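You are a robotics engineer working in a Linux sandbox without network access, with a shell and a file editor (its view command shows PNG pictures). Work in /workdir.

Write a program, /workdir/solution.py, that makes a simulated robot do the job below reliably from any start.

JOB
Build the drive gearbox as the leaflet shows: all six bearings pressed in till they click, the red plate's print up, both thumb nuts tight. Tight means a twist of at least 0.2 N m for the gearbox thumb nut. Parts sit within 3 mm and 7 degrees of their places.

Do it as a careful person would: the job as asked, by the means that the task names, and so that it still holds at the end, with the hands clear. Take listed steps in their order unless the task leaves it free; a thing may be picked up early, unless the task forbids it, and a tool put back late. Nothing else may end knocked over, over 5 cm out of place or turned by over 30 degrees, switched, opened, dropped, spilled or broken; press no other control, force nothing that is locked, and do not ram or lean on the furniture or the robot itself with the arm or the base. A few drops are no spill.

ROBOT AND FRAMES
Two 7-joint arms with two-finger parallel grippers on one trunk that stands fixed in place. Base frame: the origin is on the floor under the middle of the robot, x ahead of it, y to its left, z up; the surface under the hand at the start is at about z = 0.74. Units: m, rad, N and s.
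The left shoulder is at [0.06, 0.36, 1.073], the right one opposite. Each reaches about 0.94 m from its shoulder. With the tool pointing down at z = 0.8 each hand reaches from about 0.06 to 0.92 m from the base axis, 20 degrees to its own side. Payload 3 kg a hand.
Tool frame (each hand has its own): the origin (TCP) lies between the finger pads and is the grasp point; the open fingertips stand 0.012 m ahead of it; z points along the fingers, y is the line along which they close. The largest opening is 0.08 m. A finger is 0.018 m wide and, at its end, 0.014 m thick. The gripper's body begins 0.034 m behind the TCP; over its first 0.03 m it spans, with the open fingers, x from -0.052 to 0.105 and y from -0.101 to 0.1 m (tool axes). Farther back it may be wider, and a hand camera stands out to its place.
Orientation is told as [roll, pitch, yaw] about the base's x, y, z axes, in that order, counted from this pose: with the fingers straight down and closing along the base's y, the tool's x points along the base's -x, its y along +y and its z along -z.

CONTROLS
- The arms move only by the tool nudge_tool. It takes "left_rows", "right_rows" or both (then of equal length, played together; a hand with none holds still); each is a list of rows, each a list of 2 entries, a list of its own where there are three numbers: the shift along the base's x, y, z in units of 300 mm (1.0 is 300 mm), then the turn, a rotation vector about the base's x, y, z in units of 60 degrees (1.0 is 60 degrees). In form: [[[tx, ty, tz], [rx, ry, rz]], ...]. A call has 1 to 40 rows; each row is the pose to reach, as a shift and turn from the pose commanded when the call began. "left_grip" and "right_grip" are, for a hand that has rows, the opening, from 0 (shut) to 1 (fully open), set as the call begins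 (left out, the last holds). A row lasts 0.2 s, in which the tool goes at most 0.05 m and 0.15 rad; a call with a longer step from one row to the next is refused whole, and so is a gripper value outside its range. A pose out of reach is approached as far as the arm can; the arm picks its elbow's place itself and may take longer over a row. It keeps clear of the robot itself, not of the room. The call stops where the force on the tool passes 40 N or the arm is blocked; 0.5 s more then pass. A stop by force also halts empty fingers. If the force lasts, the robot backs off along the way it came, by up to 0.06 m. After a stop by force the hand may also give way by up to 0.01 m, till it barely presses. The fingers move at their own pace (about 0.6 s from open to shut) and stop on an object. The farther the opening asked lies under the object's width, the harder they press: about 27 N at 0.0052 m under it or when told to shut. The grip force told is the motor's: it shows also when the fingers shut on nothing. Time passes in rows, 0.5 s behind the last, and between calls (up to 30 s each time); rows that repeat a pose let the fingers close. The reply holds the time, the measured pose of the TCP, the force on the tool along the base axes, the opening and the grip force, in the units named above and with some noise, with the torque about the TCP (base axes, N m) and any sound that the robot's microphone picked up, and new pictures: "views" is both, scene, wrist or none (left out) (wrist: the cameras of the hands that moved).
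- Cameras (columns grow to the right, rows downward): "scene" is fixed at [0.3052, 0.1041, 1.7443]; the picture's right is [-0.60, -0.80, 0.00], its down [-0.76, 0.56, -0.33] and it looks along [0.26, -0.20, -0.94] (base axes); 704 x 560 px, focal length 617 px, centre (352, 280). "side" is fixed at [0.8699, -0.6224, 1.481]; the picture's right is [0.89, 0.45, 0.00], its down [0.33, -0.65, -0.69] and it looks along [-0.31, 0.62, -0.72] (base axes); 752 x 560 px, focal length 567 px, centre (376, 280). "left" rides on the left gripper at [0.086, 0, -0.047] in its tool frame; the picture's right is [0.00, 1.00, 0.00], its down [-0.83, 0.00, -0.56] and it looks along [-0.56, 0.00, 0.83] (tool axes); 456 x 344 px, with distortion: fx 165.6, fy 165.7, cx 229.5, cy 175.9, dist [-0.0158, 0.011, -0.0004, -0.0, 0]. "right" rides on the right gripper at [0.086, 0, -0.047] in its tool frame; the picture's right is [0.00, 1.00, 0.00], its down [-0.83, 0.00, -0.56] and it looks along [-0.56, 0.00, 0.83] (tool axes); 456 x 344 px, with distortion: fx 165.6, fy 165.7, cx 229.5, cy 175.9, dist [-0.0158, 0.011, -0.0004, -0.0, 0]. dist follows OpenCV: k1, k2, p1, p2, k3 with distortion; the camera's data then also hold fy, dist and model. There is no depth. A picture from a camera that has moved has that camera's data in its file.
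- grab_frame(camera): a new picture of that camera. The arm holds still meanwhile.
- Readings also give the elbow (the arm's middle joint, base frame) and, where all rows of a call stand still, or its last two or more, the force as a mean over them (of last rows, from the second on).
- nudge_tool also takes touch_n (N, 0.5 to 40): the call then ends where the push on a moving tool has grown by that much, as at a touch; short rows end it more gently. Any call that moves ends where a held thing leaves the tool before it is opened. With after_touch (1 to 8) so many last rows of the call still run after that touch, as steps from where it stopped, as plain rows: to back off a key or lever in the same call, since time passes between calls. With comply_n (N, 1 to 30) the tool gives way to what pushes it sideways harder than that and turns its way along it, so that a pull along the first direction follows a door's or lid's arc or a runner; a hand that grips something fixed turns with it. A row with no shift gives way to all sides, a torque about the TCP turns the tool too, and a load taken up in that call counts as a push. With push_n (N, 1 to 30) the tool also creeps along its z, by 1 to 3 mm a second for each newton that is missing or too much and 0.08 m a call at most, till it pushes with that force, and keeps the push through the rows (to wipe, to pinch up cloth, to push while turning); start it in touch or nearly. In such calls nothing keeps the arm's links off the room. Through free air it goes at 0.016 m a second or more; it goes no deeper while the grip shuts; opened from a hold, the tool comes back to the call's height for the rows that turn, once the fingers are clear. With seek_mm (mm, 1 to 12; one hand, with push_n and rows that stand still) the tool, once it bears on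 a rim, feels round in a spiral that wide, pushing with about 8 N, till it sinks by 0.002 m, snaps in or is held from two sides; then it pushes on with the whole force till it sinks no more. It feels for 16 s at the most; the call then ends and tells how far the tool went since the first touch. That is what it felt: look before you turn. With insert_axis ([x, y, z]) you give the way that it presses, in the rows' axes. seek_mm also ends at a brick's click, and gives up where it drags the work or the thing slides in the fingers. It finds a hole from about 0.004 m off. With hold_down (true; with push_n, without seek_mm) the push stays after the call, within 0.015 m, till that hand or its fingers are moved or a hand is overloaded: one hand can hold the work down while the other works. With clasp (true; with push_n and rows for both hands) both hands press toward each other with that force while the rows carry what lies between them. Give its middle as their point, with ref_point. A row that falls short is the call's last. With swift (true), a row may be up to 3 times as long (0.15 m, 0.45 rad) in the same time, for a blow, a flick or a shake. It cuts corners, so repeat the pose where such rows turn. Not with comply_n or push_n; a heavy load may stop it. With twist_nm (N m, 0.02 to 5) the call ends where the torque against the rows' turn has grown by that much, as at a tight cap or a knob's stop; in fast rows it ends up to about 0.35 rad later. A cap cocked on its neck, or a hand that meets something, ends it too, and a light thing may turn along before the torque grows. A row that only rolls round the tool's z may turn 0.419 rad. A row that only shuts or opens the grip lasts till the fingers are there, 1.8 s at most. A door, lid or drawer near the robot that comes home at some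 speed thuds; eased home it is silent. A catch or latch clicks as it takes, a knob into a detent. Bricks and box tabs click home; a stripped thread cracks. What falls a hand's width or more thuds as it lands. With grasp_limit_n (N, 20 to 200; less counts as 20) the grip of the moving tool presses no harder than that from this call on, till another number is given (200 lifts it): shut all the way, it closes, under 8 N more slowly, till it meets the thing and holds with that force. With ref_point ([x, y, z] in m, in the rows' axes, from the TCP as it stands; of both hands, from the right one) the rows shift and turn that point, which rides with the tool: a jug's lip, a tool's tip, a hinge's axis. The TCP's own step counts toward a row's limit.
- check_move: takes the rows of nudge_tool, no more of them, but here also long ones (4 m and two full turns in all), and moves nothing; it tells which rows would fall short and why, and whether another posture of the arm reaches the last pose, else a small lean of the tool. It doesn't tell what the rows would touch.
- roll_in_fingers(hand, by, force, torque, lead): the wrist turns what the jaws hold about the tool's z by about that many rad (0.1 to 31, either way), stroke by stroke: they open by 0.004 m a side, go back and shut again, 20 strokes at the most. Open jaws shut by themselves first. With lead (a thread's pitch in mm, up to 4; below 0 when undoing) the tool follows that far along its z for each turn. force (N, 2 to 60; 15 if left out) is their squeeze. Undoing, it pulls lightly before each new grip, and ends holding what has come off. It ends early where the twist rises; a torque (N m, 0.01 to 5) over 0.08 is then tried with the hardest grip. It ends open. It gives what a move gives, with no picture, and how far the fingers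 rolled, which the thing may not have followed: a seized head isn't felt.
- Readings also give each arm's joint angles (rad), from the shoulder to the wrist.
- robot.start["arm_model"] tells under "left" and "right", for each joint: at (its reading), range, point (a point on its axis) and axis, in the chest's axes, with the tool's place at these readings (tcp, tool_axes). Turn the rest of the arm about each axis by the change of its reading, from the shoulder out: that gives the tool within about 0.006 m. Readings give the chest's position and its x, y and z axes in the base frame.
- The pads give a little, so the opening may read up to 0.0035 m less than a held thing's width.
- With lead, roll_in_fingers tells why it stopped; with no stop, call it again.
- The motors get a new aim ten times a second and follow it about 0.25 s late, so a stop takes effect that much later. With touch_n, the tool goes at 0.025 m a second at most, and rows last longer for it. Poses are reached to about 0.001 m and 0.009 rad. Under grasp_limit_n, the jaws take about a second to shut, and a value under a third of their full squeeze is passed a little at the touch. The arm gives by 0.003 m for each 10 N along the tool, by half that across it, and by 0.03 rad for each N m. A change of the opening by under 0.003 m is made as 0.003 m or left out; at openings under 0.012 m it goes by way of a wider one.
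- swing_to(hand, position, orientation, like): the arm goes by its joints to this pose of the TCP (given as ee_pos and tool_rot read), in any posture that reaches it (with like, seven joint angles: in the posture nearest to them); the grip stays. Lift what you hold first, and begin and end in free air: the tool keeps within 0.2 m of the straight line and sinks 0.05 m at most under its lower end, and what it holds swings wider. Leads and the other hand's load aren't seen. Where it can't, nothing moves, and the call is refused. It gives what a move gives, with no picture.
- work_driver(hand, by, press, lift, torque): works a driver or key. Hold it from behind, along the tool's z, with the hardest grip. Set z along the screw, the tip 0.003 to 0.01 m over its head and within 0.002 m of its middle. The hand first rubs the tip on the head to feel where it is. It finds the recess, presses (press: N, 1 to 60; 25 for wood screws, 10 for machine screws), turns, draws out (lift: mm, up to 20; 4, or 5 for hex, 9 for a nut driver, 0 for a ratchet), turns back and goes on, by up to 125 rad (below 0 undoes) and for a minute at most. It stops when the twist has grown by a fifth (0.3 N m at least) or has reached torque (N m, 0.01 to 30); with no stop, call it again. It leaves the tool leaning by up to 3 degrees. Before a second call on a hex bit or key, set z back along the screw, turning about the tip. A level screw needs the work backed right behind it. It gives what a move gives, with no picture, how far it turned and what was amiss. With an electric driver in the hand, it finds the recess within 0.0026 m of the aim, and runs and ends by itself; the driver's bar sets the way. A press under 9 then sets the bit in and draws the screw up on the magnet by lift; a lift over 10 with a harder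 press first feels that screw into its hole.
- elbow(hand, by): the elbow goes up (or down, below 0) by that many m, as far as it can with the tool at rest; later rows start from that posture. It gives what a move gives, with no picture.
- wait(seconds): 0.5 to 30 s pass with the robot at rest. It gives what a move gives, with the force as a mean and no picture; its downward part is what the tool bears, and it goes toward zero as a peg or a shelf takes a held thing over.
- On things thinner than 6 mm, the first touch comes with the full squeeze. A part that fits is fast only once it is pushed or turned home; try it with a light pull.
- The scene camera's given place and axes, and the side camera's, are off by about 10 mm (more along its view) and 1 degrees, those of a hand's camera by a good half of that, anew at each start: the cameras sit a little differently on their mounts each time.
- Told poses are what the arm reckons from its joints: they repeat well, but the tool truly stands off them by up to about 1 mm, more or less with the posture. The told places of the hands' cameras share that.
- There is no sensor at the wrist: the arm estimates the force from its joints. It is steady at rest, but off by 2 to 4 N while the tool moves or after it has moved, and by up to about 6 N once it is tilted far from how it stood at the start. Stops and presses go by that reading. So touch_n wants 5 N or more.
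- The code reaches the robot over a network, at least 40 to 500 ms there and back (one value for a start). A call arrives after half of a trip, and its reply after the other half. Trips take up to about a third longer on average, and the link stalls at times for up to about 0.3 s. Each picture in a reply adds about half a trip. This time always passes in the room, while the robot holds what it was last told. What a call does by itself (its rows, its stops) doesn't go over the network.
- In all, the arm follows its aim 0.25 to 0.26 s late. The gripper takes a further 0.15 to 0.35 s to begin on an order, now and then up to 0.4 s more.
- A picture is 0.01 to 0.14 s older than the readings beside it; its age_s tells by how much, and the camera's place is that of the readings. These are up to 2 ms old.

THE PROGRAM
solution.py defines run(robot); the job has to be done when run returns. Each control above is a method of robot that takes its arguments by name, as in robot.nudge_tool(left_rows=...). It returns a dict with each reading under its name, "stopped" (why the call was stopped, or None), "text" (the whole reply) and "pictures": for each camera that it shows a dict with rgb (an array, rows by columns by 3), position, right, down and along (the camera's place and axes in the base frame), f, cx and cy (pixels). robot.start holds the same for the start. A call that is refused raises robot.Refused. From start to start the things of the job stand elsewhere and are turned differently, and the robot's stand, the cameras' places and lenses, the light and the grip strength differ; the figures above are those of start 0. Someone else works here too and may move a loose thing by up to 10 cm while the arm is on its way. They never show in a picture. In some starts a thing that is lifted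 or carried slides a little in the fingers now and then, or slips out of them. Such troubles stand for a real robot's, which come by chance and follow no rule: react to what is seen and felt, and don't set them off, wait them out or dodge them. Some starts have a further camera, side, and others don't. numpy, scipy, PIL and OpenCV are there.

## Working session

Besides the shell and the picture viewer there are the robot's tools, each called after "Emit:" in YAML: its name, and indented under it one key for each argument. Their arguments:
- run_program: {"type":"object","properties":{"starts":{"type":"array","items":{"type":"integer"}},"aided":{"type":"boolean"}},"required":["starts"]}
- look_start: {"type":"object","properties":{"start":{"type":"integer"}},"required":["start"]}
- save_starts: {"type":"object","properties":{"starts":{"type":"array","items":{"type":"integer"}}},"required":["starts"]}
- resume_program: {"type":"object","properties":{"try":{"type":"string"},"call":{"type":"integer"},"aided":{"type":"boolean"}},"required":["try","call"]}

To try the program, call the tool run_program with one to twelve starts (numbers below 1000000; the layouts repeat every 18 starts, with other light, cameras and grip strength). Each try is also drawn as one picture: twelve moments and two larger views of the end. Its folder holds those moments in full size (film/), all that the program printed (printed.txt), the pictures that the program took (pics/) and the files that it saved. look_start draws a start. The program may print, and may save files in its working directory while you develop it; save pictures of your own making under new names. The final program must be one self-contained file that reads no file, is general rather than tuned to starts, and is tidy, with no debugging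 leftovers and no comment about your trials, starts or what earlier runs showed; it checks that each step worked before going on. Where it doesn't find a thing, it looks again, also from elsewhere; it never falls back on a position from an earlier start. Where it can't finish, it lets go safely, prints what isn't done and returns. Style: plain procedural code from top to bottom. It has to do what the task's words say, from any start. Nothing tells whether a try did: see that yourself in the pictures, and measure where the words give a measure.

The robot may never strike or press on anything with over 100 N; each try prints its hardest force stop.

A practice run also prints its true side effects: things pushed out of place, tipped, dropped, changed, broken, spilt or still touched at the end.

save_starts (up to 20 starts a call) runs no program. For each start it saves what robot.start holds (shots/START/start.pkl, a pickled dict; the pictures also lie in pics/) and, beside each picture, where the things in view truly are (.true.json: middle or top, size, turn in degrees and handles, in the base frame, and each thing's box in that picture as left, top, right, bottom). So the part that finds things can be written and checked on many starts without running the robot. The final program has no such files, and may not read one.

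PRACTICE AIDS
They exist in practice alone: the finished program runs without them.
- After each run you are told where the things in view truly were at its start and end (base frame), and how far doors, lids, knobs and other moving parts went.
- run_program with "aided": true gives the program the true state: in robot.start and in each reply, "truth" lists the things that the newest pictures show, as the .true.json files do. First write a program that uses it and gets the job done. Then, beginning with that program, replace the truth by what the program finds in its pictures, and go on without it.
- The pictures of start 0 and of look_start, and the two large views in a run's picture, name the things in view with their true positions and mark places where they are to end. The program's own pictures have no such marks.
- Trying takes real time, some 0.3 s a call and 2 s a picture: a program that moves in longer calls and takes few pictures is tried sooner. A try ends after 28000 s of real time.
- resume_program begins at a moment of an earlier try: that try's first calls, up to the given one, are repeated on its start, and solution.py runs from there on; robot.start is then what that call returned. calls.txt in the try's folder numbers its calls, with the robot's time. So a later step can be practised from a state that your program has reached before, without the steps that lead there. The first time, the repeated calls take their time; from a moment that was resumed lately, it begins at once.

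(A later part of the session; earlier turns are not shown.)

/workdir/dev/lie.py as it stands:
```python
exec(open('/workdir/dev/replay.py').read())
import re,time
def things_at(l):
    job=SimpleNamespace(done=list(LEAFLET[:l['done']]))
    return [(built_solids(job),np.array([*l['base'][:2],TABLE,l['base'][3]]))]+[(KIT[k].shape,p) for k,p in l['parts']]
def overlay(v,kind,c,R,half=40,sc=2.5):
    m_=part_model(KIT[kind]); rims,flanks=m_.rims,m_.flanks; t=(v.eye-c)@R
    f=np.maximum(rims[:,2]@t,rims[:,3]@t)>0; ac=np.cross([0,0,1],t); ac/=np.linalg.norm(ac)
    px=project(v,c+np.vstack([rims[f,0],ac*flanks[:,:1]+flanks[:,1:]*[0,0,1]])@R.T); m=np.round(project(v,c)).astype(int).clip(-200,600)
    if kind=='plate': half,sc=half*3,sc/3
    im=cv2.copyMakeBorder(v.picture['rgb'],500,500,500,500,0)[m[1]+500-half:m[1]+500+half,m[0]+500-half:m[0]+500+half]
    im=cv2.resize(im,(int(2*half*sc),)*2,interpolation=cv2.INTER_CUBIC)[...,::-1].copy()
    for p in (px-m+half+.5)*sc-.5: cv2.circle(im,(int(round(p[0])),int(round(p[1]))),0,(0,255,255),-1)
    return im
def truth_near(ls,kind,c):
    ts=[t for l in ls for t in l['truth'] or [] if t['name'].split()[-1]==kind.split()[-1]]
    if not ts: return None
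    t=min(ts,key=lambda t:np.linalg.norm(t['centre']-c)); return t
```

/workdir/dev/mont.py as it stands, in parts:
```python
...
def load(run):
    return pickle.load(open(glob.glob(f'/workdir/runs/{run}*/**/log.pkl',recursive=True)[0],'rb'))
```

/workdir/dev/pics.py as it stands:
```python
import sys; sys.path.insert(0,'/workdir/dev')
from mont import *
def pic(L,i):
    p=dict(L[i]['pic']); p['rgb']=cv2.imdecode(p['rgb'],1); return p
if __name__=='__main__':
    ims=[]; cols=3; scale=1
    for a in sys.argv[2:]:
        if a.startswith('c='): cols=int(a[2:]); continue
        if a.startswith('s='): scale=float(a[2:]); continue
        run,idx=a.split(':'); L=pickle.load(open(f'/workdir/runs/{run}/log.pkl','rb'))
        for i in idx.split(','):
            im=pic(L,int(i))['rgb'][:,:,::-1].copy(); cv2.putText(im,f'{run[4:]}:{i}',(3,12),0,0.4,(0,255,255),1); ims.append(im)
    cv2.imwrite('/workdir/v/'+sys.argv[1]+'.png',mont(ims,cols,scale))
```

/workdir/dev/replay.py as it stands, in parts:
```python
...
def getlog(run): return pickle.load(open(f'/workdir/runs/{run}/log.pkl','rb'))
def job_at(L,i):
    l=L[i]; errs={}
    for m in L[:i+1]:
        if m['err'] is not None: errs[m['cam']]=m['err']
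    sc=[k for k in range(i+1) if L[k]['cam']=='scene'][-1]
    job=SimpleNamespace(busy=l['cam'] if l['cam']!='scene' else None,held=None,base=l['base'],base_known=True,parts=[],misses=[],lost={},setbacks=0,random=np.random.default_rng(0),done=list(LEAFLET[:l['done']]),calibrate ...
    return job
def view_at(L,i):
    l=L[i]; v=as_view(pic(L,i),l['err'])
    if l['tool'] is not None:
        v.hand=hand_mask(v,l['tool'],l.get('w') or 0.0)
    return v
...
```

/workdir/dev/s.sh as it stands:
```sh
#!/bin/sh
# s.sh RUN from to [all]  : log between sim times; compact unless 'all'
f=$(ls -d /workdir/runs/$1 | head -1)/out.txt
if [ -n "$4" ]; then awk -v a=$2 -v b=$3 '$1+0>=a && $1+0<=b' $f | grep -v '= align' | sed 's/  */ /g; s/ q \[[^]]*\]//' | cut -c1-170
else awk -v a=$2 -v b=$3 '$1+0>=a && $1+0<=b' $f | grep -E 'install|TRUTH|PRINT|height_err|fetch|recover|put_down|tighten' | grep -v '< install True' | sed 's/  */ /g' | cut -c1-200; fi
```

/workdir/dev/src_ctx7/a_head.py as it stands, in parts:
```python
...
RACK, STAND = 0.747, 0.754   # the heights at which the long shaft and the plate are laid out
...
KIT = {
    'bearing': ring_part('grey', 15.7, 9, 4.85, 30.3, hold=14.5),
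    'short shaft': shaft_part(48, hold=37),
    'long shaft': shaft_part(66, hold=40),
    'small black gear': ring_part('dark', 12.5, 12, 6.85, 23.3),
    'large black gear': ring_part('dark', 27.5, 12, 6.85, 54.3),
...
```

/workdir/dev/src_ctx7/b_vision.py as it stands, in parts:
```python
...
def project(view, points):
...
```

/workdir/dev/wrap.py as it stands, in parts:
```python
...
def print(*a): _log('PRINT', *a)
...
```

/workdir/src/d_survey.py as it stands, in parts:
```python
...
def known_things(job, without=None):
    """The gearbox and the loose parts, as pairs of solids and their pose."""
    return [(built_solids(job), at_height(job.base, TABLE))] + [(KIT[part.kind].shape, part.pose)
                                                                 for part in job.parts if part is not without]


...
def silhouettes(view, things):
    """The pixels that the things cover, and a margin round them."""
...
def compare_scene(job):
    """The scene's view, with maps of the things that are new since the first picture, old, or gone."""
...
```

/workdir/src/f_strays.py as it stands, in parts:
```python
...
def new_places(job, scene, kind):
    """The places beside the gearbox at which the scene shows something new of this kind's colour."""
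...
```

Emit:
run_program:
  starts: [200,202,203,207,209,210,211,3]
  aided: true

```text
start 200: the program ran to its end; ended at 1631 s after 1000 calls; force stops 1, the hardest at 40 N; side effects: none; picture: runs/025_start200/film.png
truly, at the start (base frame, m): gearbox base middle [0.652, 0.049, 0.771], turned -84.0 degrees; front plate middle [0.815, 0.023, 0.757], turned -89.0 degrees; short gear shaft middle [0.655, 0.274, 0.764], turned -49.0 degrees; short gear shaft middle [0.736, 0.021, 0.764], turned 105.0 degrees; long gear shaft middle [0.631, 0.233, 0.78], turned -75.0 degrees; small black gear middle [0.789, -0.213, 0.746], turned -123.0 degrees; large black gear middle [0.458, 0.014, 0.746], turned 143.0 degrees; small bronze gear middle [0.544, -0.238, 0.746], turned -158.0 degrees; large bronze gear middle [0.706, -0.25, 0.746], turned 99.0 degrees; white spacer middle [0.521, 0.113, 0.747], turned -109.0 degrees; white spacer middle [0.823, -0.259, 0.747], turned 166.0 degrees; blue standoff middle [0.543, -0.081, 0.755], turned 85.0 degrees; blue standoff middle [0.584, 0.333, 0.755], turned 34.0 degrees; gearbox bearing middle [0.656, 0.365, 0.745], turned -118.0 degrees; gearbox bearing middle [0.72, 0.274, 0.745], turned -84.0 degrees; gearbox bearing middle [0.737, -0.146, 0.745], turned 168.0 degrees
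truly, at the end (base frame, m): gearbox base middle [0.653, 0.049, 0.771], turned -84.0 degrees; front plate middle [0.653, 0.048, 0.786], turned -85.0 degrees; short gear shaft middle [0.653, 0.051, 0.77], turned -178.0 degrees; short gear shaft middle [0.649, 0.091, 0.77], turned -28.0 degrees; long gear shaft middle [0.656, 0.01, 0.779], turned 65.0 degrees; small black gear middle [0.649, 0.091, 0.763], turned -28.0 degrees; large black gear middle [0.653, 0.051, 0.763], turned -118.0 degrees; small bronze gear middle [0.653, 0.051, 0.775], turned 122.0 degrees; large bronze gear middle [0.657, 0.01, 0.776], turned -175.0 degrees; white spacer middle [0.656, 0.01, 0.763], turned -55.0 degrees; white spacer middle [0.649, 0.091, 0.776], turned -148.0 degrees; blue standoff middle [0.631, 0.125, 0.769], turned 82.0 degrees; blue standoff middle [0.674, -0.03, 0.769], turned 151.0 degrees; gearbox bearing middle [0.652, 0.051, 0.752], turned -172.0 degrees; gearbox bearing middle [0.649, 0.091, 0.788], turned -60.0 degrees; gearbox bearing middle [0.652, 0.051, 0.788], turned -112.0 degrees

start 202: the program ran to its end; ended at 2301 s after 1125 calls; force stops 5, the hardest at 49 N; side effects: none; picture: runs/025_start202/film.png
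truly, at the start (base frame, m): gearbox base middle [0.45, 0.088, 0.771], turned -9.0 degrees; front plate middle [0.751, 0.09, 0.757], turned -99.0 degrees; short gear shaft middle [0.585, 0.112, 0.764], turned -115.0 degrees; short gear shaft middle [0.63, 0.191, 0.764], turned -133.0 degrees; long gear shaft middle [0.65, 0.246, 0.78], turned -92.0 degrees; small black gear middle [0.462, 0.207, 0.746], turned -173.0 degrees; large black gear middle [0.575, -0.137, 0.746], turned 6.0 degrees; small bronze gear middle [0.587, -0.223, 0.746], turned -160.0 degrees; large bronze gear middle [0.701, -0.163, 0.746], turned 96.0 degrees; white spacer middle [0.727, -0.097, 0.747], turned -130.0 degrees; white spacer middle [0.672, -0.078, 0.747], turned 109.0 degrees; blue standoff middle [0.547, 0.345, 0.755], turned -118.0 degrees; blue standoff middle [0.667, 0.309, 0.755], turned 169.0 degrees; gearbox bearing middle [0.384, 0.246, 0.745], turned 179.0 degrees; gearbox bearing middle [0.62, -0.054, 0.745], turned 96.0 degrees; gearbox bearing middle [0.521, -0.044, 0.745], turned -60.0 degrees
truly, at the end (base frame, m): gearbox base middle [0.45, 0.087, 0.771], turned -9.0 degrees; front plate middle [0.71, 0.078, 0.757], turned -67.0 degrees; short gear shaft middle [0.407, 0.094, 0.77], turned 142.0 degrees; short gear shaft middle [0.447, 0.088, 0.77], turned -160.0 degrees; long gear shaft middle [0.487, 0.082, 0.779], turned 36.0 degrees; small black gear middle [0.407, 0.094, 0.763], turned -98.0 degrees; large black gear middle [0.447, 0.088, 0.763], turned -43.0 degrees; small bronze gear middle [0.447, 0.088, 0.775], turned -158.0 degrees; large bronze gear middle [0.487, 0.082, 0.776], turned 96.0 degrees; white spacer middle [0.407, 0.094, 0.776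], turned 22.0 degrees; white spacer middle [0.487, 0.082, 0.763], turned 96.0 degrees; blue standoff middle [0.371, 0.086, 0.769], turned -126.0 degrees; blue standoff middle [0.531, 0.089, 0.769], turned 3.0 degrees; gearbox bearing middle [0.447, 0.088, 0.752], turned 165.0 degrees; gearbox bearing middle [0.407, 0.094, 0.752], turned 147.0 degrees; gearbox bearing middle [0.487, 0.081, 0.752], turned 147.0 degrees
      ^^^^^^^^^^^^^^^^^^^^^^^^^^^^^^
RuntimeError: time cap

start 203: the program ran to its end; ended at 1408 s after 740 calls; force stops 0; side effects: none; picture: runs/025_start203/film.png
truly, at the start (base frame, m): gearbox base middle [0.59, 0.065, 0.771], turned -90.0 degrees; front plate middle [0.747, 0.047, 0.757], turned -102.0 degrees; short gear shaft middle [0.635, 0.352, 0.764], turned -127.0 degrees; short gear shaft middle [0.434, 0.277, 0.764], turned -112.0 degrees; long gear shaft middle [0.744, 0.304, 0.78], turned -86.0 degrees; small black gear middle [0.796, -0.134, 0.746], turned 1.0 degrees; large black gear middle [0.382, -0.098, 0.746], turned -75.0 degrees; small bronze gear middle [0.762, -0.2, 0.746], turned 82.0 degrees; large bronze gear middle [0.635, -0.111, 0.746], turned 114.0 degrees; white spacer middle [0.525, -0.045, 0.747], turned 81.0 degrees; white spacer middle [0.49, -0.235, 0.747], turned -82.0 degrees; blue standoff middle [0.53, 0.121, 0.755], turned -131.0 degrees; blue standoff middle [0.526, 0.196, 0.755], turned -129.0 degrees; gearbox bearing middle [0.85, 0.346, 0.745], turned 6.0 degrees; gearbox bearing middle [0.468, -0.108, 0.745], turned -22.0 degrees; gearbox bearing middle [0.599, 0.239, 0.745], turned 32.0 degrees
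truly, at the end (base frame, m): gearbox base middle [0.59, 0.065, 0.771], turned -90.0 degrees; front plate middle [0.747, 0.047, 0.757], turned -102.0 degrees; short gear shaft middle [0.59, 0.068, 0.77], turned -139.0 degrees; short gear shaft middle [0.59, 0.108, 0.77], turned -68.0 degrees; long gear shaft middle [0.745, 0.304, 0.78], turned -85.0 degrees; small black gear middle [0.796, -0.134, 0.746], turned 1.0 degrees; large black gear middle [0.382, -0.098, 0.746], turned -75.0 degrees; small bronze gear middle [0.762, -0.2, 0.746], turned 82.0 degrees; large bronze gear middle [0.635, -0.111, 0.746], turned 114.0 degrees; white spacer middle [0.525, -0.045, 0.747], turned 81.0 degrees; white spacer middle [0.49, -0.235, 0.747], turned -82.0 degrees; blue standoff middle [0.53, 0.121, 0.755], turned -131.0 degrees; blue standoff middle [0.526, 0.196, 0.755], turned -129.0 degrees; gearbox bearing middle [0.85, 0.346, 0.745], turned 6.0 degrees; gearbox bearing middle [0.59, 0.068, 0.752], turned -48.0 degrees; gearbox bearing middle [0.59, 0.108, 0.752], turned 93.0 degrees

start 207: the program ran to its end; ended at 2302 s after 1397 calls; force stops 0; side effects: gb nut is still touched; picture: runs/025_start207/film.png
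truly, at the start (base frame, m): gearbox base middle [0.483, -0.242, 0.771], turned -3.0 degrees; front plate middle [0.764, -0.013, 0.757], turned -81.0 degrees; short gear shaft middle [0.57, 0.059, 0.764], turned -121.0 degrees; short gear shaft middle [0.628, 0.092, 0.764], turned -13.0 degrees; long gear shaft middle [0.65, 0.232, 0.78], turned -86.0 degrees; small black gear middle [0.54, 0.015, 0.746], turned -3.0 degrees; large black gear middle [0.389, -0.092, 0.746], turned -85.0 degrees; small bronze gear middle [0.446, 0.065, 0.746], turned -143.0 degrees; large bronze gear middle [0.709, -0.237, 0.746], turned 168.0 degrees; white spacer middle [0.528, -0.07, 0.747], turned -42.0 degrees; white spacer middle [0.614, -0.249, 0.747], turned 8.0 degrees; blue standoff middle [0.745, 0.145, 0.755], turned -92.0 degrees; blue standoff middle [0.597, -0.176, 0.755], turned -98.0 degrees; gearbox bearing middle [0.561, 0.156, 0.745], turned -103.0 degrees; gearbox bearing middle [0.614, 0.011, 0.745], turned -82.0 degrees; gearbox bearing middle [0.593, -0.071, 0.745], turned -164.0 degrees
truly, at the end (base frame, m): gearbox base middle [0.481, -0.242, 0.771], turned -4.0 degrees; front plate middle [0.482, -0.243, 0.786], turned -4.0 degrees; short gear shaft middle [0.479, -0.242, 0.77], turned 43.0 degrees; short gear shaft middle [0.438, -0.24, 0.77], turned 169.0 degrees; long gear shaft middle [0.519, -0.245, 0.779], turned -119.0 degrees; small black gear middle [0.438, -0.24, 0.763], turned -132.0 degrees; large black gear middle [0.479, -0.242, 0.763], turned -77.0 degrees; small bronze gear middle [0.479, -0.242, 0.775], turned -137.0 degrees; large bronze gear middle [0.52, -0.245, 0.776], turned 1.0 degrees; white spacer middle [0.519, -0.245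, 0.763], turned 121.0 degrees; white spacer middle [0.438, -0.24, 0.776], turned 49.0 degrees; blue standoff middle [0.562, -0.234, 0.769], turned -3.0 degrees; blue standoff middle [0.403, -0.252, 0.769], turned 75.0 degrees; gearbox bearing middle [0.438, -0.24, 0.788], turned -34.0 degrees; gearbox bearing middle [0.479, -0.242, 0.788], turned -78.0 degrees; gearbox bearing middle [0.479, -0.242, 0.752], turned -114.0 degrees
      ^^^^^^^^^^^^^^^^^^^^^^^^^^^^^^
RuntimeError: time cap

start 209: the program ran to its end; ended at 2023 s after 1071 calls; force stops 2, the hardest at 40 N; side effects: none; picture: runs/025_start209/film.png
truly, at the start (base frame, m): gearbox base middle [0.617, 0.001, 0.771], turned -92.0 degrees; front plate middle [0.772, 0.054, 0.757], turned -91.0 degrees; short gear shaft middle [0.577, 0.339, 0.764], turned -117.0 degrees; short gear shaft middle [0.564, 0.139, 0.764], turned -45.0 degrees; long gear shaft middle [0.663, 0.249, 0.78], turned -99.0 degrees; small black gear middle [0.698, -0.114, 0.746], turned 119.0 degrees; large black gear middle [0.541, -0.242, 0.746], turned 173.0 degrees; small bronze gear middle [0.416, -0.196, 0.746], turned -25.0 degrees; large bronze gear middle [0.652, -0.207, 0.746], turned -136.0 degrees; white spacer middle [0.626, -0.275, 0.747], turned -128.0 degrees; white spacer middle [0.777, -0.266, 0.747], turned -114.0 degrees; blue standoff middle [0.752, 0.205, 0.755], turned -98.0 degrees; blue standoff middle [0.804, 0.289, 0.755], turned 94.0 degrees; gearbox bearing middle [0.661, 0.384, 0.745], turned -77.0 degrees; gearbox bearing middle [0.497, 0.223, 0.745], turned 85.0 degrees; gearbox bearing middle [0.539, -0.092, 0.745], turned 37.0 degrees
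truly, at the end (base frame, m): gearbox base middle [0.617, 0.001, 0.771], turned -92.0 degrees; front plate middle [0.617, 0.0, 0.786], turned -92.0 degrees; short gear shaft middle [0.619, 0.044, 0.77], turned 163.0 degrees; short gear shaft middle [0.617, 0.003, 0.77], turned 32.0 degrees; long gear shaft middle [0.616, -0.037, 0.779], turned -154.0 degrees; small black gear middle [0.619, 0.044, 0.763], turned 43.0 degrees; large black gear middle [0.617, 0.003, 0.763], turned 150.0 degrees; small bronze gear middle [0.617, 0.003, 0.775], turned -27.0 degrees; large bronze gear middle [0.616, -0.037, 0.776], turned -154.0 degrees; white spacer middle [0.616, -0.037, 0.763], turned 86.0 degrees; white spacer middle [0.619, 0.044, 0.776], turned 43.0 degrees; blue standoff middle [0.628, -0.08, 0.769], turned 2.0 degrees; blue standoff middle [0.606, 0.079, 0.769], turned -158.0 degrees; gearbox bearing middle [0.616, -0.037, 0.752], turned -65.0 degrees; gearbox bearing middle [0.617, 0.003, 0.752], turned 72.0 degrees; gearbox bearing middle [0.619, 0.044, 0.752], turned -12.0 degrees

start 210: the program ran to its end; ended at 1666 s after 988 calls; force stops 0; side effects: none; picture: runs/025_start210/film.png
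truly, at the start (base frame, m): gearbox base middle [0.55, 0.052, 0.771], turned 88.0 degrees; front plate middle [0.816, -0.055, 0.757], turned -87.0 degrees; short gear shaft middle [0.758, 0.096, 0.764], turned 112.0 degrees; short gear shaft middle [0.517, 0.205, 0.764], turned 135.0 degrees; long gear shaft middle [0.753, 0.187, 0.78], turned -91.0 degrees; small black gear middle [0.722, -0.135, 0.746], turned -54.0 degrees; large black gear middle [0.875, -0.328, 0.746], turned -169.0 degrees; small bronze gear middle [0.667, -0.051, 0.746], turned -87.0 degrees; large bronze gear middle [0.655, -0.231, 0.746], turned 167.0 degrees; white spacer middle [0.416, -0.126, 0.747], turned 75.0 degrees; white spacer middle [0.741, -0.013, 0.747], turned 103.0 degrees; blue standoff middle [0.741, 0.05, 0.755], turned 63.0 degrees; blue standoff middle [0.718, -0.074, 0.755], turned -161.0 degrees; gearbox bearing middle [0.717, 0.26, 0.745], turned -115.0 degrees; gearbox bearing middle [0.594, 0.186, 0.745], turned -97.0 degrees; gearbox bearing middle [0.497, 0.276, 0.745], turned 149.0 degrees
truly, at the end (base frame, m): gearbox base middle [0.549, 0.053, 0.771], turned 88.0 degrees; front plate middle [0.55, 0.054, 0.786], turned 88.0 degrees; short gear shaft middle [0.55, 0.05, 0.77], turned 126.0 degrees; short gear shaft middle [0.548, 0.01, 0.77], turned 165.0 degrees; long gear shaft middle [0.551, 0.091, 0.779], turned 54.0 degrees; small black gear middle [0.548, 0.01, 0.763], turned 45.0 degrees; large black gear middle [0.549, 0.05, 0.763], turned 126.0 degrees; small bronze gear middle [0.55, 0.05, 0.775], turned -174.0 degrees; large bronze gear middle [0.551, 0.091, 0.776], turned -126.0 degrees; white spacer middle [0.551, 0.091, 0.763], turned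 53.0 degrees; white spacer middle [0.548, 0.01, 0.776], turned 165.0 degrees; blue standoff middle [0.561, -0.026, 0.769], turned 38.0 degrees; blue standoff middle [0.538, 0.133, 0.769], turned 167.0 degrees; gearbox bearing middle [0.551, 0.091, 0.752], turned -122.0 degrees; gearbox bearing middle [0.551, 0.091, 0.788], turned -126.0 degrees; gearbox bearing middle [0.548, 0.01, 0.752], turned 96.0 degrees

start 211: the program ran to its end; ended at 2300 s after 1425 calls; force stops 0; side effects: gb nut is still touched; picture: runs/025_start211/film.png
truly, at the start (base frame, m): gearbox base middle [0.503, 0.042, 0.771], turned 37.0 degrees; front plate middle [0.776, 0.073, 0.757], turned -83.0 degrees; short gear shaft middle [0.697, 0.261, 0.764], turned 76.0 degrees; short gear shaft middle [0.642, 0.355, 0.764], turned 110.0 degrees; long gear shaft middle [0.665, 0.197, 0.78], turned -83.0 degrees; small black gear middle [0.701, -0.269, 0.746], turned -179.0 degrees; large black gear middle [0.526, -0.189, 0.746], turned -62.0 degrees; small bronze gear middle [0.736, -0.223, 0.746], turned -2.0 degrees; large bronze gear middle [0.653, -0.204, 0.746], turned 177.0 degrees; white spacer middle [0.524, -0.265, 0.747], turned -19.0 degrees; white spacer middle [0.636, -0.05, 0.747], turned 177.0 degrees; blue standoff middle [0.456, 0.241, 0.755], turned 33.0 degrees; blue standoff middle [0.599, -0.105, 0.755], turned 155.0 degrees; gearbox bearing middle [0.554, 0.352, 0.745], turned -59.0 degrees; gearbox bearing middle [0.686, 0.006, 0.745], turned -25.0 degrees; gearbox bearing middle [0.8, 0.312, 0.745], turned -5.0 degrees
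truly, at the end (base frame, m): gearbox base middle [0.502, 0.041, 0.771], turned 37.0 degrees; front plate middle [0.503, 0.042, 0.786], turned 37.0 degrees; short gear shaft middle [0.468, 0.016, 0.77], turned -86.0 degrees; short gear shaft middle [0.5, 0.04, 0.77], turned 106.0 degrees; long gear shaft middle [0.533, 0.064, 0.779], turned -166.0 degrees; small black gear middle [0.468, 0.016, 0.763], turned 153.0 degrees; large black gear middle [0.5, 0.04, 0.763], turned -74.0 degrees; small bronze gear middle [0.5, 0.04, 0.775], turned 46.0 degrees; large bronze gear middle [0.533, 0.064, 0.776], turned 15.0 degrees; white spacer middle [0.533, 0.064, 0.763], turned 15.0 degrees; white spacer middle [0.468, 0.016, 0.776], turned 153.0 degrees; blue standoff middle [0.448, -0.016, 0.769], turned 44.0 degrees; blue standoff middle [0.558, 0.1, 0.769], turned 23.0 degrees; gearbox bearing middle [0.533, 0.064, 0.752], turned 119.0 degrees; gearbox bearing middle [0.5, 0.04, 0.752], turned -59.0 degrees; gearbox bearing middle [0.533, 0.064, 0.788], turned 18.0 degrees
      ^^^^^^^^^^^^^^^^^^^^^^^^^^^^^^
RuntimeError: time cap

start 3: the program ran to its end; ended at 1712 s after 1041 calls; force stops 24, the hardest at 50 N; side effects: none; picture: runs/025_start3/film.png
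truly, at the start (base frame, m): gearbox base middle [0.59, -0.085, 0.771], turned -90.0 degrees; front plate middle [0.755, -0.04, 0.757], turned -94.0 degrees; short gear shaft middle [0.59, 0.122, 0.764], turned -134.0 degrees; short gear shaft middle [0.672, -0.05, 0.764], turned 160.0 degrees; long gear shaft middle [0.73, 0.162, 0.78], turned -66.0 degrees; small black gear middle [0.721, -0.295, 0.746], turned -5.0 degrees; large black gear middle [0.531, -0.295, 0.746], turned -68.0 degrees; small bronze gear middle [0.621, -0.245, 0.746], turned 12.0 degrees; large bronze gear middle [0.649, -0.324, 0.746], turned 134.0 degrees; white spacer middle [0.673, -0.241, 0.747], turned -142.0 degrees; white spacer middle [0.686, -0.113, 0.747], turned 61.0 degrees; blue standoff middle [0.418, -0.078, 0.755], turned 73.0 degrees; blue standoff middle [0.515, 0.193, 0.755], turned 18.0 degrees; gearbox bearing middle [0.461, 0.066, 0.745], turned -145.0 degrees; gearbox bearing middle [0.462, -0.13, 0.745], turned -44.0 degrees; gearbox bearing middle [0.446, 0.149, 0.745], turned 152.0 degrees
truly, at the end (base frame, m): gearbox base middle [0.538, -0.088, 0.771], turned -123.0 degrees; front plate middle [0.755, -0.04, 0.757], turned -94.0 degrees; short gear shaft middle [0.539, -0.086, 0.77], turned -61.0 degrees; short gear shaft middle [0.561, -0.052, 0.77], turned 10.0 degrees; long gear shaft middle [0.448, -0.178, 0.746], turned -150.0 degrees; small black gear middle [0.721, -0.295, 0.746], turned -5.0 degrees; large black gear middle [0.531, -0.295, 0.746], turned -68.0 degrees; small bronze gear middle [0.621, -0.245, 0.746], turned 12.0 degrees; large bronze gear middle [0.649, -0.324, 0.746], turned 134.0 degrees; white spacer middle [0.673, -0.241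, 0.747], turned -142.0 degrees; white spacer middle [0.686, -0.113, 0.747], turned 61.0 degrees; blue standoff middle [0.418, -0.078, 0.755], turned 73.0 degrees; blue standoff middle [0.515, 0.193, 0.755], turned 18.0 degrees; gearbox bearing middle [0.461, 0.066, 0.745], turned -145.0 degrees; gearbox bearing middle [0.561, -0.052, 0.752], turned -113.0 degrees; gearbox bearing middle [0.539, -0.086, 0.752], turned 57.0 degrees
```

```bash
cd /workdir
cat > dev/r.sh <<'E'
#!/bin/sh
# r.sh RUN [t0 t1]: compact story
awk -v a=${2:-0} -v b=${3:-9999} '$1+0>=a && $1+0<=b' /workdir/runs/$1/out.txt | grep -E "PRINT|DONE|FORCED|LIE|choose_rescue|CPU|PROBE" | grep -v "forced drop" | sed -E 's/  */ /g; s/(DONE [0-9]+) .*/\1/; s/\[ /[/g; s/\.[0-9]* / /g; s/\(the readings.*//; s/; the commanded.*//; s/choose_rescue [a-z ]*\[[^]]*\]/rescue/; s/(FORCED [a-z ]* [12]) .*/\1/; s/ head -?[0-9]*//' | sed -E 's/score 0 /score /' | cut -c1-${W:-130}
E
chmod +x dev/r.sh; sed -i 's/s\/\\.\[0-9\]\* \/ \/g; /s\/^ ([0-9]*)\\.[0-9]\/\\1\/; /' dev/r.sh; grep -h PROBE runs/025_*/out.txt | cut -c1-420; for s in 203 3; do echo == $s; dev/r.sh 025_start$s | awk '{k=$2 $3 $4 $5 $6 $7 $8; if (c[k]++<3) print}' | head -50; done
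```

```text
1589.4        PROBE g34 [(0.15, 0, np.float64(0.74)), (0.25, 0, 'through'), (0.25, 1, np.float64(0.03)), (0.32, 1, np.float64(0.14)), (0.4, 1, np.float64(0.76)), (0.5, 1, 'through')]
1605.8        PROBE roll 0.2 ['fingers rolled: 0.035', 'strokes: 2', 'stopped: the twist at the wrist rose to the torque asked for']
1621.6        PROBE roll 0.3 ['fingers rolled: 0.017', 'strokes: 2', 'stopped: the twist at the wrist rose to the torque asked for']
1977.5        PROBE g36 [(0.15, 0, 'through'), (0.25, 0, 'through'), (0.25, 1, np.float64(0.12)), (0.32, 1, np.float64(0.01)), (0.4, 1, 'through'), (0.5, 1, 'through')]
1994.8        PROBE roll 0.2 ['fingers rolled: 0.017', 'strokes: 2', 'stopped: the twist at the wrist rose to the torque asked for']
2011.9        PROBE roll 0.3 ['fingers rolled: 0.017', 'strokes: 2', 'stopped: the twist at the wrist rose to the torque asked for']
1624.1        PROBE g39 [(0.15, 0, 'through'), (0.25, 0, 'through'), (0.25, 1, np.float64(0.16)), (0.32, 1, 'through'), (0.4, 1, np.float64(0.5)), (0.5, 1, 'through')]
1644.7        PROBE roll 0.2 ['fingers rolled: 0.995', 'strokes: 2']
1657.7        PROBE roll 0.3 ['fingers rolled: 0.995', 'strokes: 1']
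== 203
121 FORCED bearing 2
146 LIE bearing [651.4 107.7 744.6] tilt 1 score 1.10 []
187 DONE 1
226 DONE 2
265 DONE 3
297 DONE 4
329 DONE 5
342 FORCED long shaft 1
368 LIE long shaft [562.1 30.2 757.5] tilt 71 score 0.29 []
388 PRINT Step 6: no long shaft where it was seen.
411 LIE long shaft [554.9 31.3 785.3] tilt 169 score 0.37 []
427 PRINT Step 6: no long shaft where it was seen.
452 LIE long shaft [554.6 31.4 785.2] tilt 169 score 0.35 []
484 LIE long shaft [282.5 -371.4 771.5] tilt 174 score 0.57 []
499 PRINT Step 6: the arm fell short.
523 LIE long shaft [567.7 4.7 761.2] tilt 86 score 0.31 []
556 LIE long shaft [282.7 -370.6 771.3] tilt 175 score 0.58 []
572 PRINT Step 6: the arm fell short.
596 LIE long shaft [563.7 30.7 757.2] tilt 76 score 0.32 []
630 LIE long shaft [280.5 -369.4 771.4] tilt 176 score 0.57 []
643 PRINT Step 6: the arm fell short.
667 LIE long shaft [554.6 30.9 785.2] tilt 169 score 0.35 []
697 LIE long shaft [283.6 -462.1 772.9] tilt 176 score 0.65 []
718 LIE long shaft [240.6 -520.3 743.6] tilt 90 score 0.73 []
718 PRINT Step 6: no hand can get at the fallen long shaft.
745 LIE long shaft [566.7 4.5 760.5] tilt 86 score 0.32 []
779 LIE long shaft [268.8 -466.1 775.2] tilt 174 score 0.69 []
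800 LIE long shaft [202.9 -483.4 744.8] tilt 87 score 0.82 []
800 = rescue -> right[219.7 -481.3 756.7 122.4 523.6 0. ] final 0.57 c5.3
815 PRINT Step 6: the long shaft is not between the fingers.
838 LIE long shaft [579. 35.3 779. ] tilt 41 score 0.33 []
871 LIE long shaft [284. -372.7 771.6] tilt 174 score 0.58 []
910 LIE long shaft [566.4 5.3 764.4] tilt 81 score 0.35 []
943 LIE long shaft [281. -462.9 771.5] tilt 178 score 0.65 []
964 LIE long shaft [232. -480.2 772. ] tilt 173 score 0.70 []
964 = rescue -> right[232.2 -484.5 779. 1527.4 -523.6 0. ] final 0.98 c7.4
1000.4 LIE long shaft [556.5 29.6 784.3] tilt 24 score 0.30 []
1034.1 LIE long shaft [279.6 -463.8 773.9] tilt 171 score 0.66 []
1054.8 LIE long shaft [212.7 -483.6 746.4] tilt 91 score 0.81 []
1054.8 = rescue -> right[226.6 -482.1 757.1 102.9 523.6 0. ] final 0.54 c5.5
1068.4 PRINT Step 6: the long shaft is not between the fingers.
1095.7 LIE long shaft [554. 29.9 785.9] tilt 169 score 0.34 []
1127.3 LIE long shaft [283.5 -373.8 773.4] tilt 167 score 0.57 []
1168.6 LIE long shaft [554.6 31.2 785.6] tilt 169 score 0.34 []
1203.8 LIE long shaft [284.4 -364.7 771.7] tilt 167 score 0.56 []
1245.3 LIE long shaft [580.3 37. 781.5] tilt 40 score 0.32 []
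1278.8 LIE long shaft [286. -462. 774.1] tilt 174 score 0.64 []
1299.5 LIE long shaft [213.4 -484.3 748.1] tilt 92 score 0.78 []
1299.5 = rescue -> right[217.4 -483.8 756.7 115.4 523.6 0. ] final 0.55 c7.2
1314.7 PRINT Step 6: the long shaft is not between the fingers.
== 3
130 DONE 1
167 DONE 2
205 DONE 3
234 DONE 4
253 FORCED short shaft 2
285 LIE short shaft [466.2 -168.5 746.3] tilt 91 score 0.83 [([0.467, -0.169, 0.746], 90, -43.0)]
285 = rescue -> right[462.9 -172.2 756.8 827.8 -523.6 0. ] final 1.04 c1.2
333 LIE short shaft [395.7 -248.6 764.1] tilt 180 score 0.85 [([0.397, -0.249, 0.764], 180, 35.0)]
364 DONE 5
390 FORCED long shaft 2
421 LIE long shaft [491.3 -101.6 751.3] tilt 84 score 0.76 []
438 LIE long shaft [489.7 -104.1 751.4] tilt 84 score 0.75 []
438 = rescue -> right[480.4 -118.2 763.8 986. -523.6 0. ] final 0.94 c1.0
449 PRINT Step 6: stopped in row 1 (right hand): the force on the tool passed its limit at 40 N 
474 LIE long shaft [476.9 -124.2 751.2] tilt 86 score 0.80 []
490 LIE long shaft [477.3 -123.1 751.3] tilt 85 score 0.81 []
490 = rescue -> left[467.1 -138.5 760.6 -2155.4 -523.6 0. ] final 0.97 c3.0
510 PRINT Step 6: stopped in row 1 (left hand): the force on the tool passed its limit at 40 N 
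536 LIE long shaft [477.2 -122.7 751.2] tilt 84 score 0.77 []
553 LIE long shaft [476.8 -123.8 753. ] tilt 91 score 0.75 []
553 = rescue -> right[479. -120.4 756.7 992.4 -523.6 0. ] final 1.06 c1.3
564 PRINT Step 6: stopped in row 1 (right hand): the force on the tool passed its limit at 44 N 
589 LIE long shaft [490.3 -102.3 751. ] tilt 84 score 0.76 []
606 LIE long shaft [476.6 -123.8 751.6] tilt 86 score 0.79 []
606 = rescue -> left[469.1 -135.6 761.2 -2140.5 -523.6 0. ] final 0.98 c3.3
652 LIE long shaft [495.6 -92.8 751.1] tilt 85 score 0.80 []
668 LIE long shaft [501.2 -85.4 751.2] tilt 82 score 0.74 []
668 = rescue -> right[508.8 -73.8 756.7 990.7 -523.6 0. ] final 0.91 c0.8
679 PRINT Step 6: stopped in row 6 (right hand): the force on the tool passed its limit at 43 N 
704 LIE long shaft [505.1 -79.3 749.8] tilt 83 score 0.74 []
721 LIE long shaft [524.8 -57.4 759.9] tilt 62 score 0.72 []
721 = rescue -> right[520.7 -71.7 771. 1286.8 -523.6 0. ] final 0.55 c0.9
757 LIE long shaft [507.1 -77. 749.8] tilt 87 score 0.75 []
774 LIE long shaft [503.8 -81.4 751.5] tilt 83 score 0.75 []
774 = rescue -> right[505.8 -78. 758. 1019.9 -523.6 0. ] final 0.93 c1.1
786 PRINT Step 6: stopped in row 6 (right hand): the force on the tool passed its limit at 40 N 
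810 LIE long shaft [497.9 -93.9 748.1] tilt 96 score 0.74 []
828 LIE long shaft [507.8 -75.5 751.2] tilt 84 score 0.72 []
828 = rescue -> right[515.1 -63.7 756.8 1017.5 -523.6 0. ] final 0.95 c2.8
863 LIE long shaft [496.9 -93.9 751.9] tilt 86 score 0.80 []
881 LIE long shaft [508.3 -76.7 750.9] tilt 81 score 0.74 []
881 = rescue -> right[501.1 -88.5 759.3 1017.8 -261.8 0. ] final -0.11 c4.8
895 PRINT Step 6: stopped in row 3 (right hand): the force on the tool passed its limit at 40 N 
919 LIE long shaft [507.8 -77.4 750.4] tilt 87 score 0.75 []
937 LIE long shaft [504.8 -81.4 751.1] tilt 84 score 0.73 []
937 = rescue -> right[512.2 -69.6 756.7 1009.7 -523.6 0. ] final 0.94 c1.0
974 LIE long shaft [507.7 -77.8 749.2] tilt 85 score 0.74 []
992 LIE long shaft [504.8 -82.4 751. ] tilt 83 score 0.75 []
992 = rescue -> right[512.4 -70.7 756.7 996.4 -523.6 0. ] final 0.93 c1.2
1028.8 LIE long shaft [495.9 -92.7 749.3] tilt 87 score 0.76 []
```

```bash
cd /workdir; dev/s.sh 025_start203 335 392 all | grep -v "^ *[0-9.]* \. " | head -30; cat > dev/t25.py <<'E'
exec(open('/workdir/dev/replay.py').read())
L=getlog(sys.argv[1]); t=float(sys.argv[2]); i=min((k for k,l in enumerate(L) if l['cam']=='scene'),key=lambda k:abs(L[k]['t']-t)); l=L[i]
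job=job_at(L,i); job.parts=[SimpleNamespace(kind=k,pose=p,score=1) for k,p in l['parts']]
at=np.array([float(v) for v in sys.argv[3:5]]+[760])/1e3
if len(sys.argv)>5: job.touched=[(KIT[sys.argv[5]].shape,np.r_[at[:2],RACK,0])]
sc=compare_scene(job); c=project(sc,at).round().astype(int)
crop=lambda im: cv2.resize(np.ascontiguousarray(im[max(c[1]-40,0):c[1]+40,max(c[0]-40,0):c[0]+40]),None,fx=4,fy=4,interpolation=cv2.INTER_NEAREST)
g=lambda m: np.dstack([(m*255).astype(np.uint8)]*3)
cv2.imwrite('/workdir/v/a.png',np.hstack([crop(sc.picture['rgb'][...,::-1]),crop(g(sc.colours['grey'])),crop(g(sc.new&~silhouettes(sc,known_things(job)))),crop(g(sc.old))]))
print(new_places(job,sc,'long shaft'))
E
python dev/t25.py 025_start203 350 745 304 "long shaft"
```

```text
 339.8 offset [ 0.5 0. -39.4 1145. ] 0.0131
 342.9 FORCED long shaft 1 0.28 [ 738. 246.6 820.1 -1175. 2. 2. ]
 344.4 PRINT Step 6: forced drop.
 344.4 > recover
 345.8 > search long shaft
 350.6 # picture 37 scene call 218
 350.6 = new_places long shaft -> ()
 350.6 > look_for long shaft [590. 68.3 740.1] 0.12
 355.7 # picture 38 left call 221
 360.0 # picture 39 left call 224
 364.5 # picture 40 left call 227
 368.8 # picture 41 left call 230
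 368.8 LIE long shaft [562.1 30.2 757.5] tilt 71 head 12 score 0.29 []
 368.8 < look_for (0.2899 [562.1 30.2 757.5] arr)
 368.8 > read_scene
 368.8 = find_slab plate (0.62 -0.04 0.754) 0.3 -> ([ 746.9 49.3 754. -1775.8] 0.9245)
 368.8 base [ 589.6 68.4 739.7 -1568.3] | standoff 530 122 2.00; bearing 651 108 2.00; plate 747 49 0.92; spacer 525 -46 1.00; spacer 491 -235 1.00; small bronze gear 761
 368.8 > look_at long shaft/right[ 523.4 -404.7 787. -96.2 0. 0. ] c1.1
 388.8 # picture 42 right call 235
 388.8 = find_part short shaft [ 523.4 -404.7 740. 0. ] 0.012 -> ([ 527.4 -395.5 740. 0. ] 0.06544)
 388.8 = find_part long shaft [ 523.4 -404.7 747. 0. ] 0.012 -> ([ 526.1 -393.2 747. 0. ] 0.09858)
 388.8 PRINT Step 6: no long shaft where it was seen.
 388.8 > recover
 390.1 > search long shaft
[]
```

View /workdir/v/a.png

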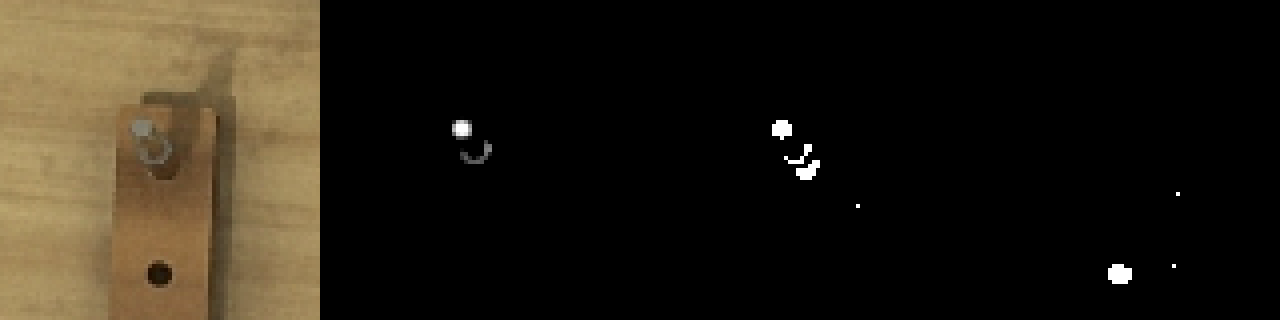

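```bash
cd /workdir; dev/s.sh 025_start3 438 450 all | cut -c1-200; cat > dev/t26.py <<'E'
exec(open('/workdir/dev/lie.py').read())
L=getlog(sys.argv[1]); rows=[]
for t in map(float,sys.argv[2:]):
    i=min((k for k,l in enumerate(L) if 'lie' in l),key=lambda k:abs(L[k]['t']-t)); kind,(c,R,s)=L[i]['lie']
    rows.append(np.hstack([overlay(view_at(L,k),kind,c,R,70,2.0) for k in range(i-3,i+1)])); print(t,c*1e3,R[:,2]*100,s,truth_near(L[i-3:i+1],kind,c))
cv2.imwrite('/workdir/v/a.png',np.vstack(rows))
E
python dev/t26.py 025_start3 438 490 | cut -c1-400
```

```text
 438.2 # picture 49 right call 284
 438.2 LIE long shaft [ 489.7 -104.1 751.4] tilt 84 head -124 score 0.75 []
 438.2 < look_for (0.754 [ 489.7 -104.1 751.4] arr)
 438.2 > retrieve long shaft [ 489.7 -104.1 751.4] arr
 438.2 > rescue long shaft [ 489.7 -104.1 751.4] arr
 438.2 = choose_rescue long shaft [ 489.7 -104.1 751.4] -> right[ 480.4 -118.2 763.8 986. -523.6 0. ] final 0.94 c1.0
 438.2 . r 12 [ 479.7 -117.4 850.5] [ 5. -520. 976.] F [-0.2 1.7 -0.6] T0.01 w22.0 g0 
 444.6 . r 5 [ 480.7 -117.9 782.1] [ 5. -518. 974.] F [-2.8 0.5 -0.6] T-0.01 w22.0 g0 
 446.2 . r 5 [ 481.5 -118.2 776.3] [ -30. -518. 984.] F [-6.8 0.8 18.5] T-0.16 w22.0 g0 
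 447.8 . r 1 [ 481.7 -118.4 775.8] [ -44. -517. 990.] F [-7.3 -0.8 28. ] T-0.21 w22.0 g0 
 448.6 . r 1 [ 483.2 -119.8 775.3] [ -65. -513. 991.] F [-3.2 2.7 -1. ] T-0.08 w22.0 g0 ['stopped in row 1 (right hand): the force on the tool passed its limit at 40 N (t
 449.8 PRINT Step 6: stopped in row 1 (right hand): the force on the tool passed its limit at 40 N (the readings are from after the stop); the commanded pose is now the m
 449.8 > recover
 449.8 . r 6 [ 482.7 -118.3 859.1] [ -56. -517. 991.] F [-1.5 3.1 -1.5] T-0.08 w22.0 g0 
438.0 [ 489.7 -104.1  751.4] [-54.9 -82.9  11. ] 0.754045825382195 {'name': 'short gear shaft', 'centre': [0.539, -0.085, 0.77], 'size': [0.015, 0.013, 0.048], 'yaw': -47.0, 'tilt': 180, 'foot_top_z': [0.746, 0.794]}
490.0 [ 477.3 -123.1  751.3] [55.  83.1  8. ] 0.8073410432238359 {'name': 'long gear shaft', 'centre': [0.448, -0.178, 0.746], 'size': [0.015, 0.013, 0.066], 'yaw': -150.0, 'tilt': 90, 'foot_top_z': [0.74, 0.753]}
```

View /workdir/v/a.png

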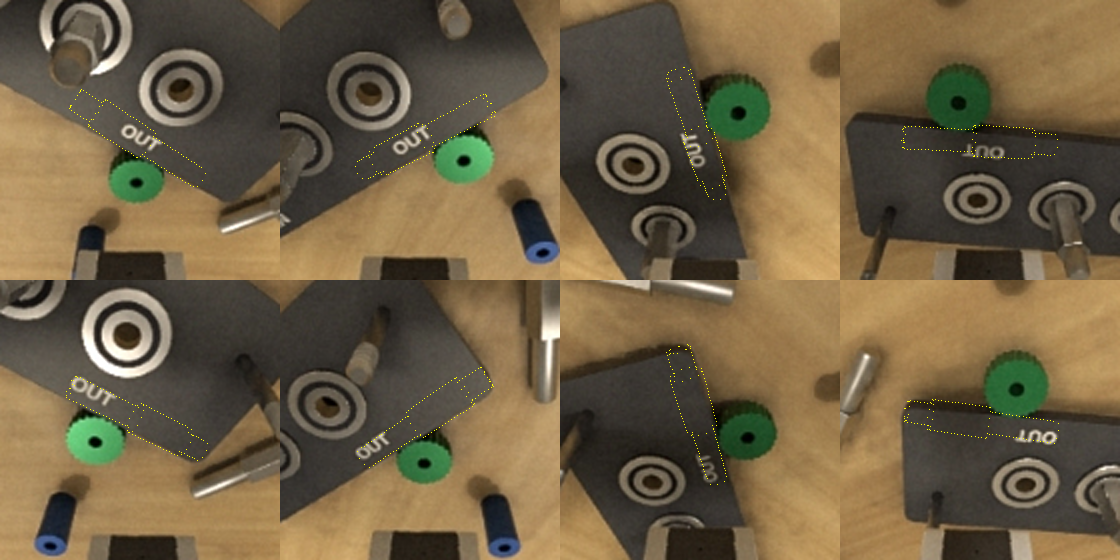

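```bash
cd /workdir; python - <<'E'
import pickle,numpy as np
L=pickle.load(open('/workdir/runs/025_start3/log.pkl','rb')); last=None
for i,l in enumerate(L[:52]):
    t=[(t['centre'][:2],t['yaw']) for t in l['truth'] or [] if 'base' in t['name']]
    if t and t!=last or i>36: print(i,int(l['t']),l['tag'],t,None if l['base'] is None else (l['base']*1e3).round()); last=t
E
dev/s.sh 025_start3 376 403 all | cut -c1-200
```

```text
0 3 scene [([0.59, -0.085], -90.0)] None
37 339 look_at [([0.59, -0.085], -90.0)] [  590.   -83.   740. -1570.]
38 350 aim_at [([0.59, -0.085], -90.0)] [  590.   -83.   740. -1570.]
39 373 look_at [([0.59, -0.085], -90.0)] [  589.   -82.   740. -1571.]
40 386 aim_at [([0.59, -0.085], -90.0)] [  589.   -82.   740. -1571.]
41 405 scene [([0.538, -0.087], -123.0)] [  590.   -83.   740. -1573.]
42 410 look_round [([0.538, -0.087], -123.0)] [  590.   -83.   740. -1573.]
43 413 look_round [([0.538, -0.087], -123.0)] [  590.   -83.   740. -1573.]
44 417 look_round [([0.538, -0.087], -123.0)] [  590.   -83.   740. -1573.]
45 421 look_round [([0.538, -0.087], -123.0)] [  590.   -83.   740. -1573.]
46 427 look_round [([0.538, -0.087], -123.0)] [  590.   -83.   740. -1573.]
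47 430 look_round [([0.538, -0.087], -123.0)] [  590.   -83.   740. -1573.]
48 434 look_round [([0.538, -0.087], -123.0)] [  590.   -83.   740. -1573.]
49 438 look_round [([0.538, -0.087], -123.0)] [  590.   -83.   740. -1573.]
50 457 scene [([0.538, -0.087], -123.0)] [  590.   -83.   740. -1573.]
51 462 look_round [([0.538, -0.087], -123.0)] [  590.   -83.   740. -1573.]
 378.1 . l 1 [729.3 161.8 790.3] [ -2. 0. -24.] F [-1.9 0.6 0.7] T0.11 w22.4 g0 
 378.9 . l 3 [729. 161.6 786.8] [ -2. 0. -24.] F [0.7 1.9 0.4] T0.11 w22.4 g0 
 380.1 . l 2 [729. 161.5 786.8] [ -2. 0. -24.] F [1. 1.6 0.7] T0.13 w11.8 g39 
 381.7 offset [ 0.8 0. -39.8 24. ] 0.0118
 381.7 . l 17 [ 641.8 -122.7 801.7] [ -1. 2. -1307.] F [-0.9 0.7 -0.1] T0.01 w11.8 g39 
 385.9 > aim_at long shaft@OUT
 385.9 . l 1 [ 641.9 -122.5 801.7] [ -2. 2. -1306.] F [-0.7 0.7 -0.2] T0.00 w11.8 g38 
 386.7 # picture 40 left call 248
 386.7 < aim_at [ 590. -123.2 756.5 -1572.6]
 386.7 > enter long shaft@OUT [ 590. -123.2 756.5 -1572.6] -1.309
 386.7 . l 1 [ 641.9 -122.5 801.7] [ -2. 2. -1306.] F [-0.8 0.6 -0.1] T0.01 w11.8 g39 
 388.4 . l 5 [ 633. -121.7 805.7] [ -2. 2. -1306.] F [0.1 0.4 0.9] T0.07 w18.9 g0 
 390.0 FORCED long shaft 2 0.19 [ 633. -121.7 805.7 -1306. 2. -2. ]
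 390.0 . l 2 [ 633.1 -122.7 805.9] [ 0. 2. -1306.] F [ 0.3 1. -0.7] T0.10 w8.6 g39 
 391.4 PRINT Step 6: forced drop.
 391.4 > recover
 391.4 > put_down 0
 391.4 . l 1 [ 633.1 -122.7 805.9] [ 0. 2. -1306.] F [ 0.1 0.9 -0.6] T0.10 w8.6 g40 
 392.2 = free_place 0 -> [ 460. -180. 779.8 -1333.2 0. 0. ]
 392.2 . l 11 [ 458.8 -180.7 803.2] [ 0. -2. -1328.] F [-1.2 0.9 1.5] T-0.02 w8.6 g39 
 395.6 . l 17 {'touch_n': 7} [ 459. -180.8 803.3] [ 0. 2. -1329.] F [-0.6 0.6 0.4] T0.08 w8.6 g39 ['stopped in row 3 (']
 396.9 > let_go
 396.9 . l 4 [ 459. -180.9 803.3] [ 0. 2. -1329.] F [-0.4 0.1 -0.5] T0.09 w20.5 g0 
 398.7 . l 6 [ 459.4 -180.5 847.9] [ 2. 2. -1329.] F [ 0.2 -1.4 0.5] T0.08 w20.5 g0 
 400.5 < put_down [ 459.2 -181.6 740. -1305. ]
 400.5 . l 1 [ 459.2 -180.5 859.4] [ 0. 0. -1329.] F [0.1 1.4 0.9] T0.03 w20.5 g0 
 401.3 > search long shaft
 401.3 . l 4 [ 459.4 -180.1 979.4] [ 0. 2. -1329.] F [-1.4 0.3 -0.3] T0.03 w20.5 g0 
 402.7 . l 0 [ 299.3 530.4 1000. ] [-2. 0. 4.] F [-0.8 0.1 2.5] T0.10 w20.5 g0 
```

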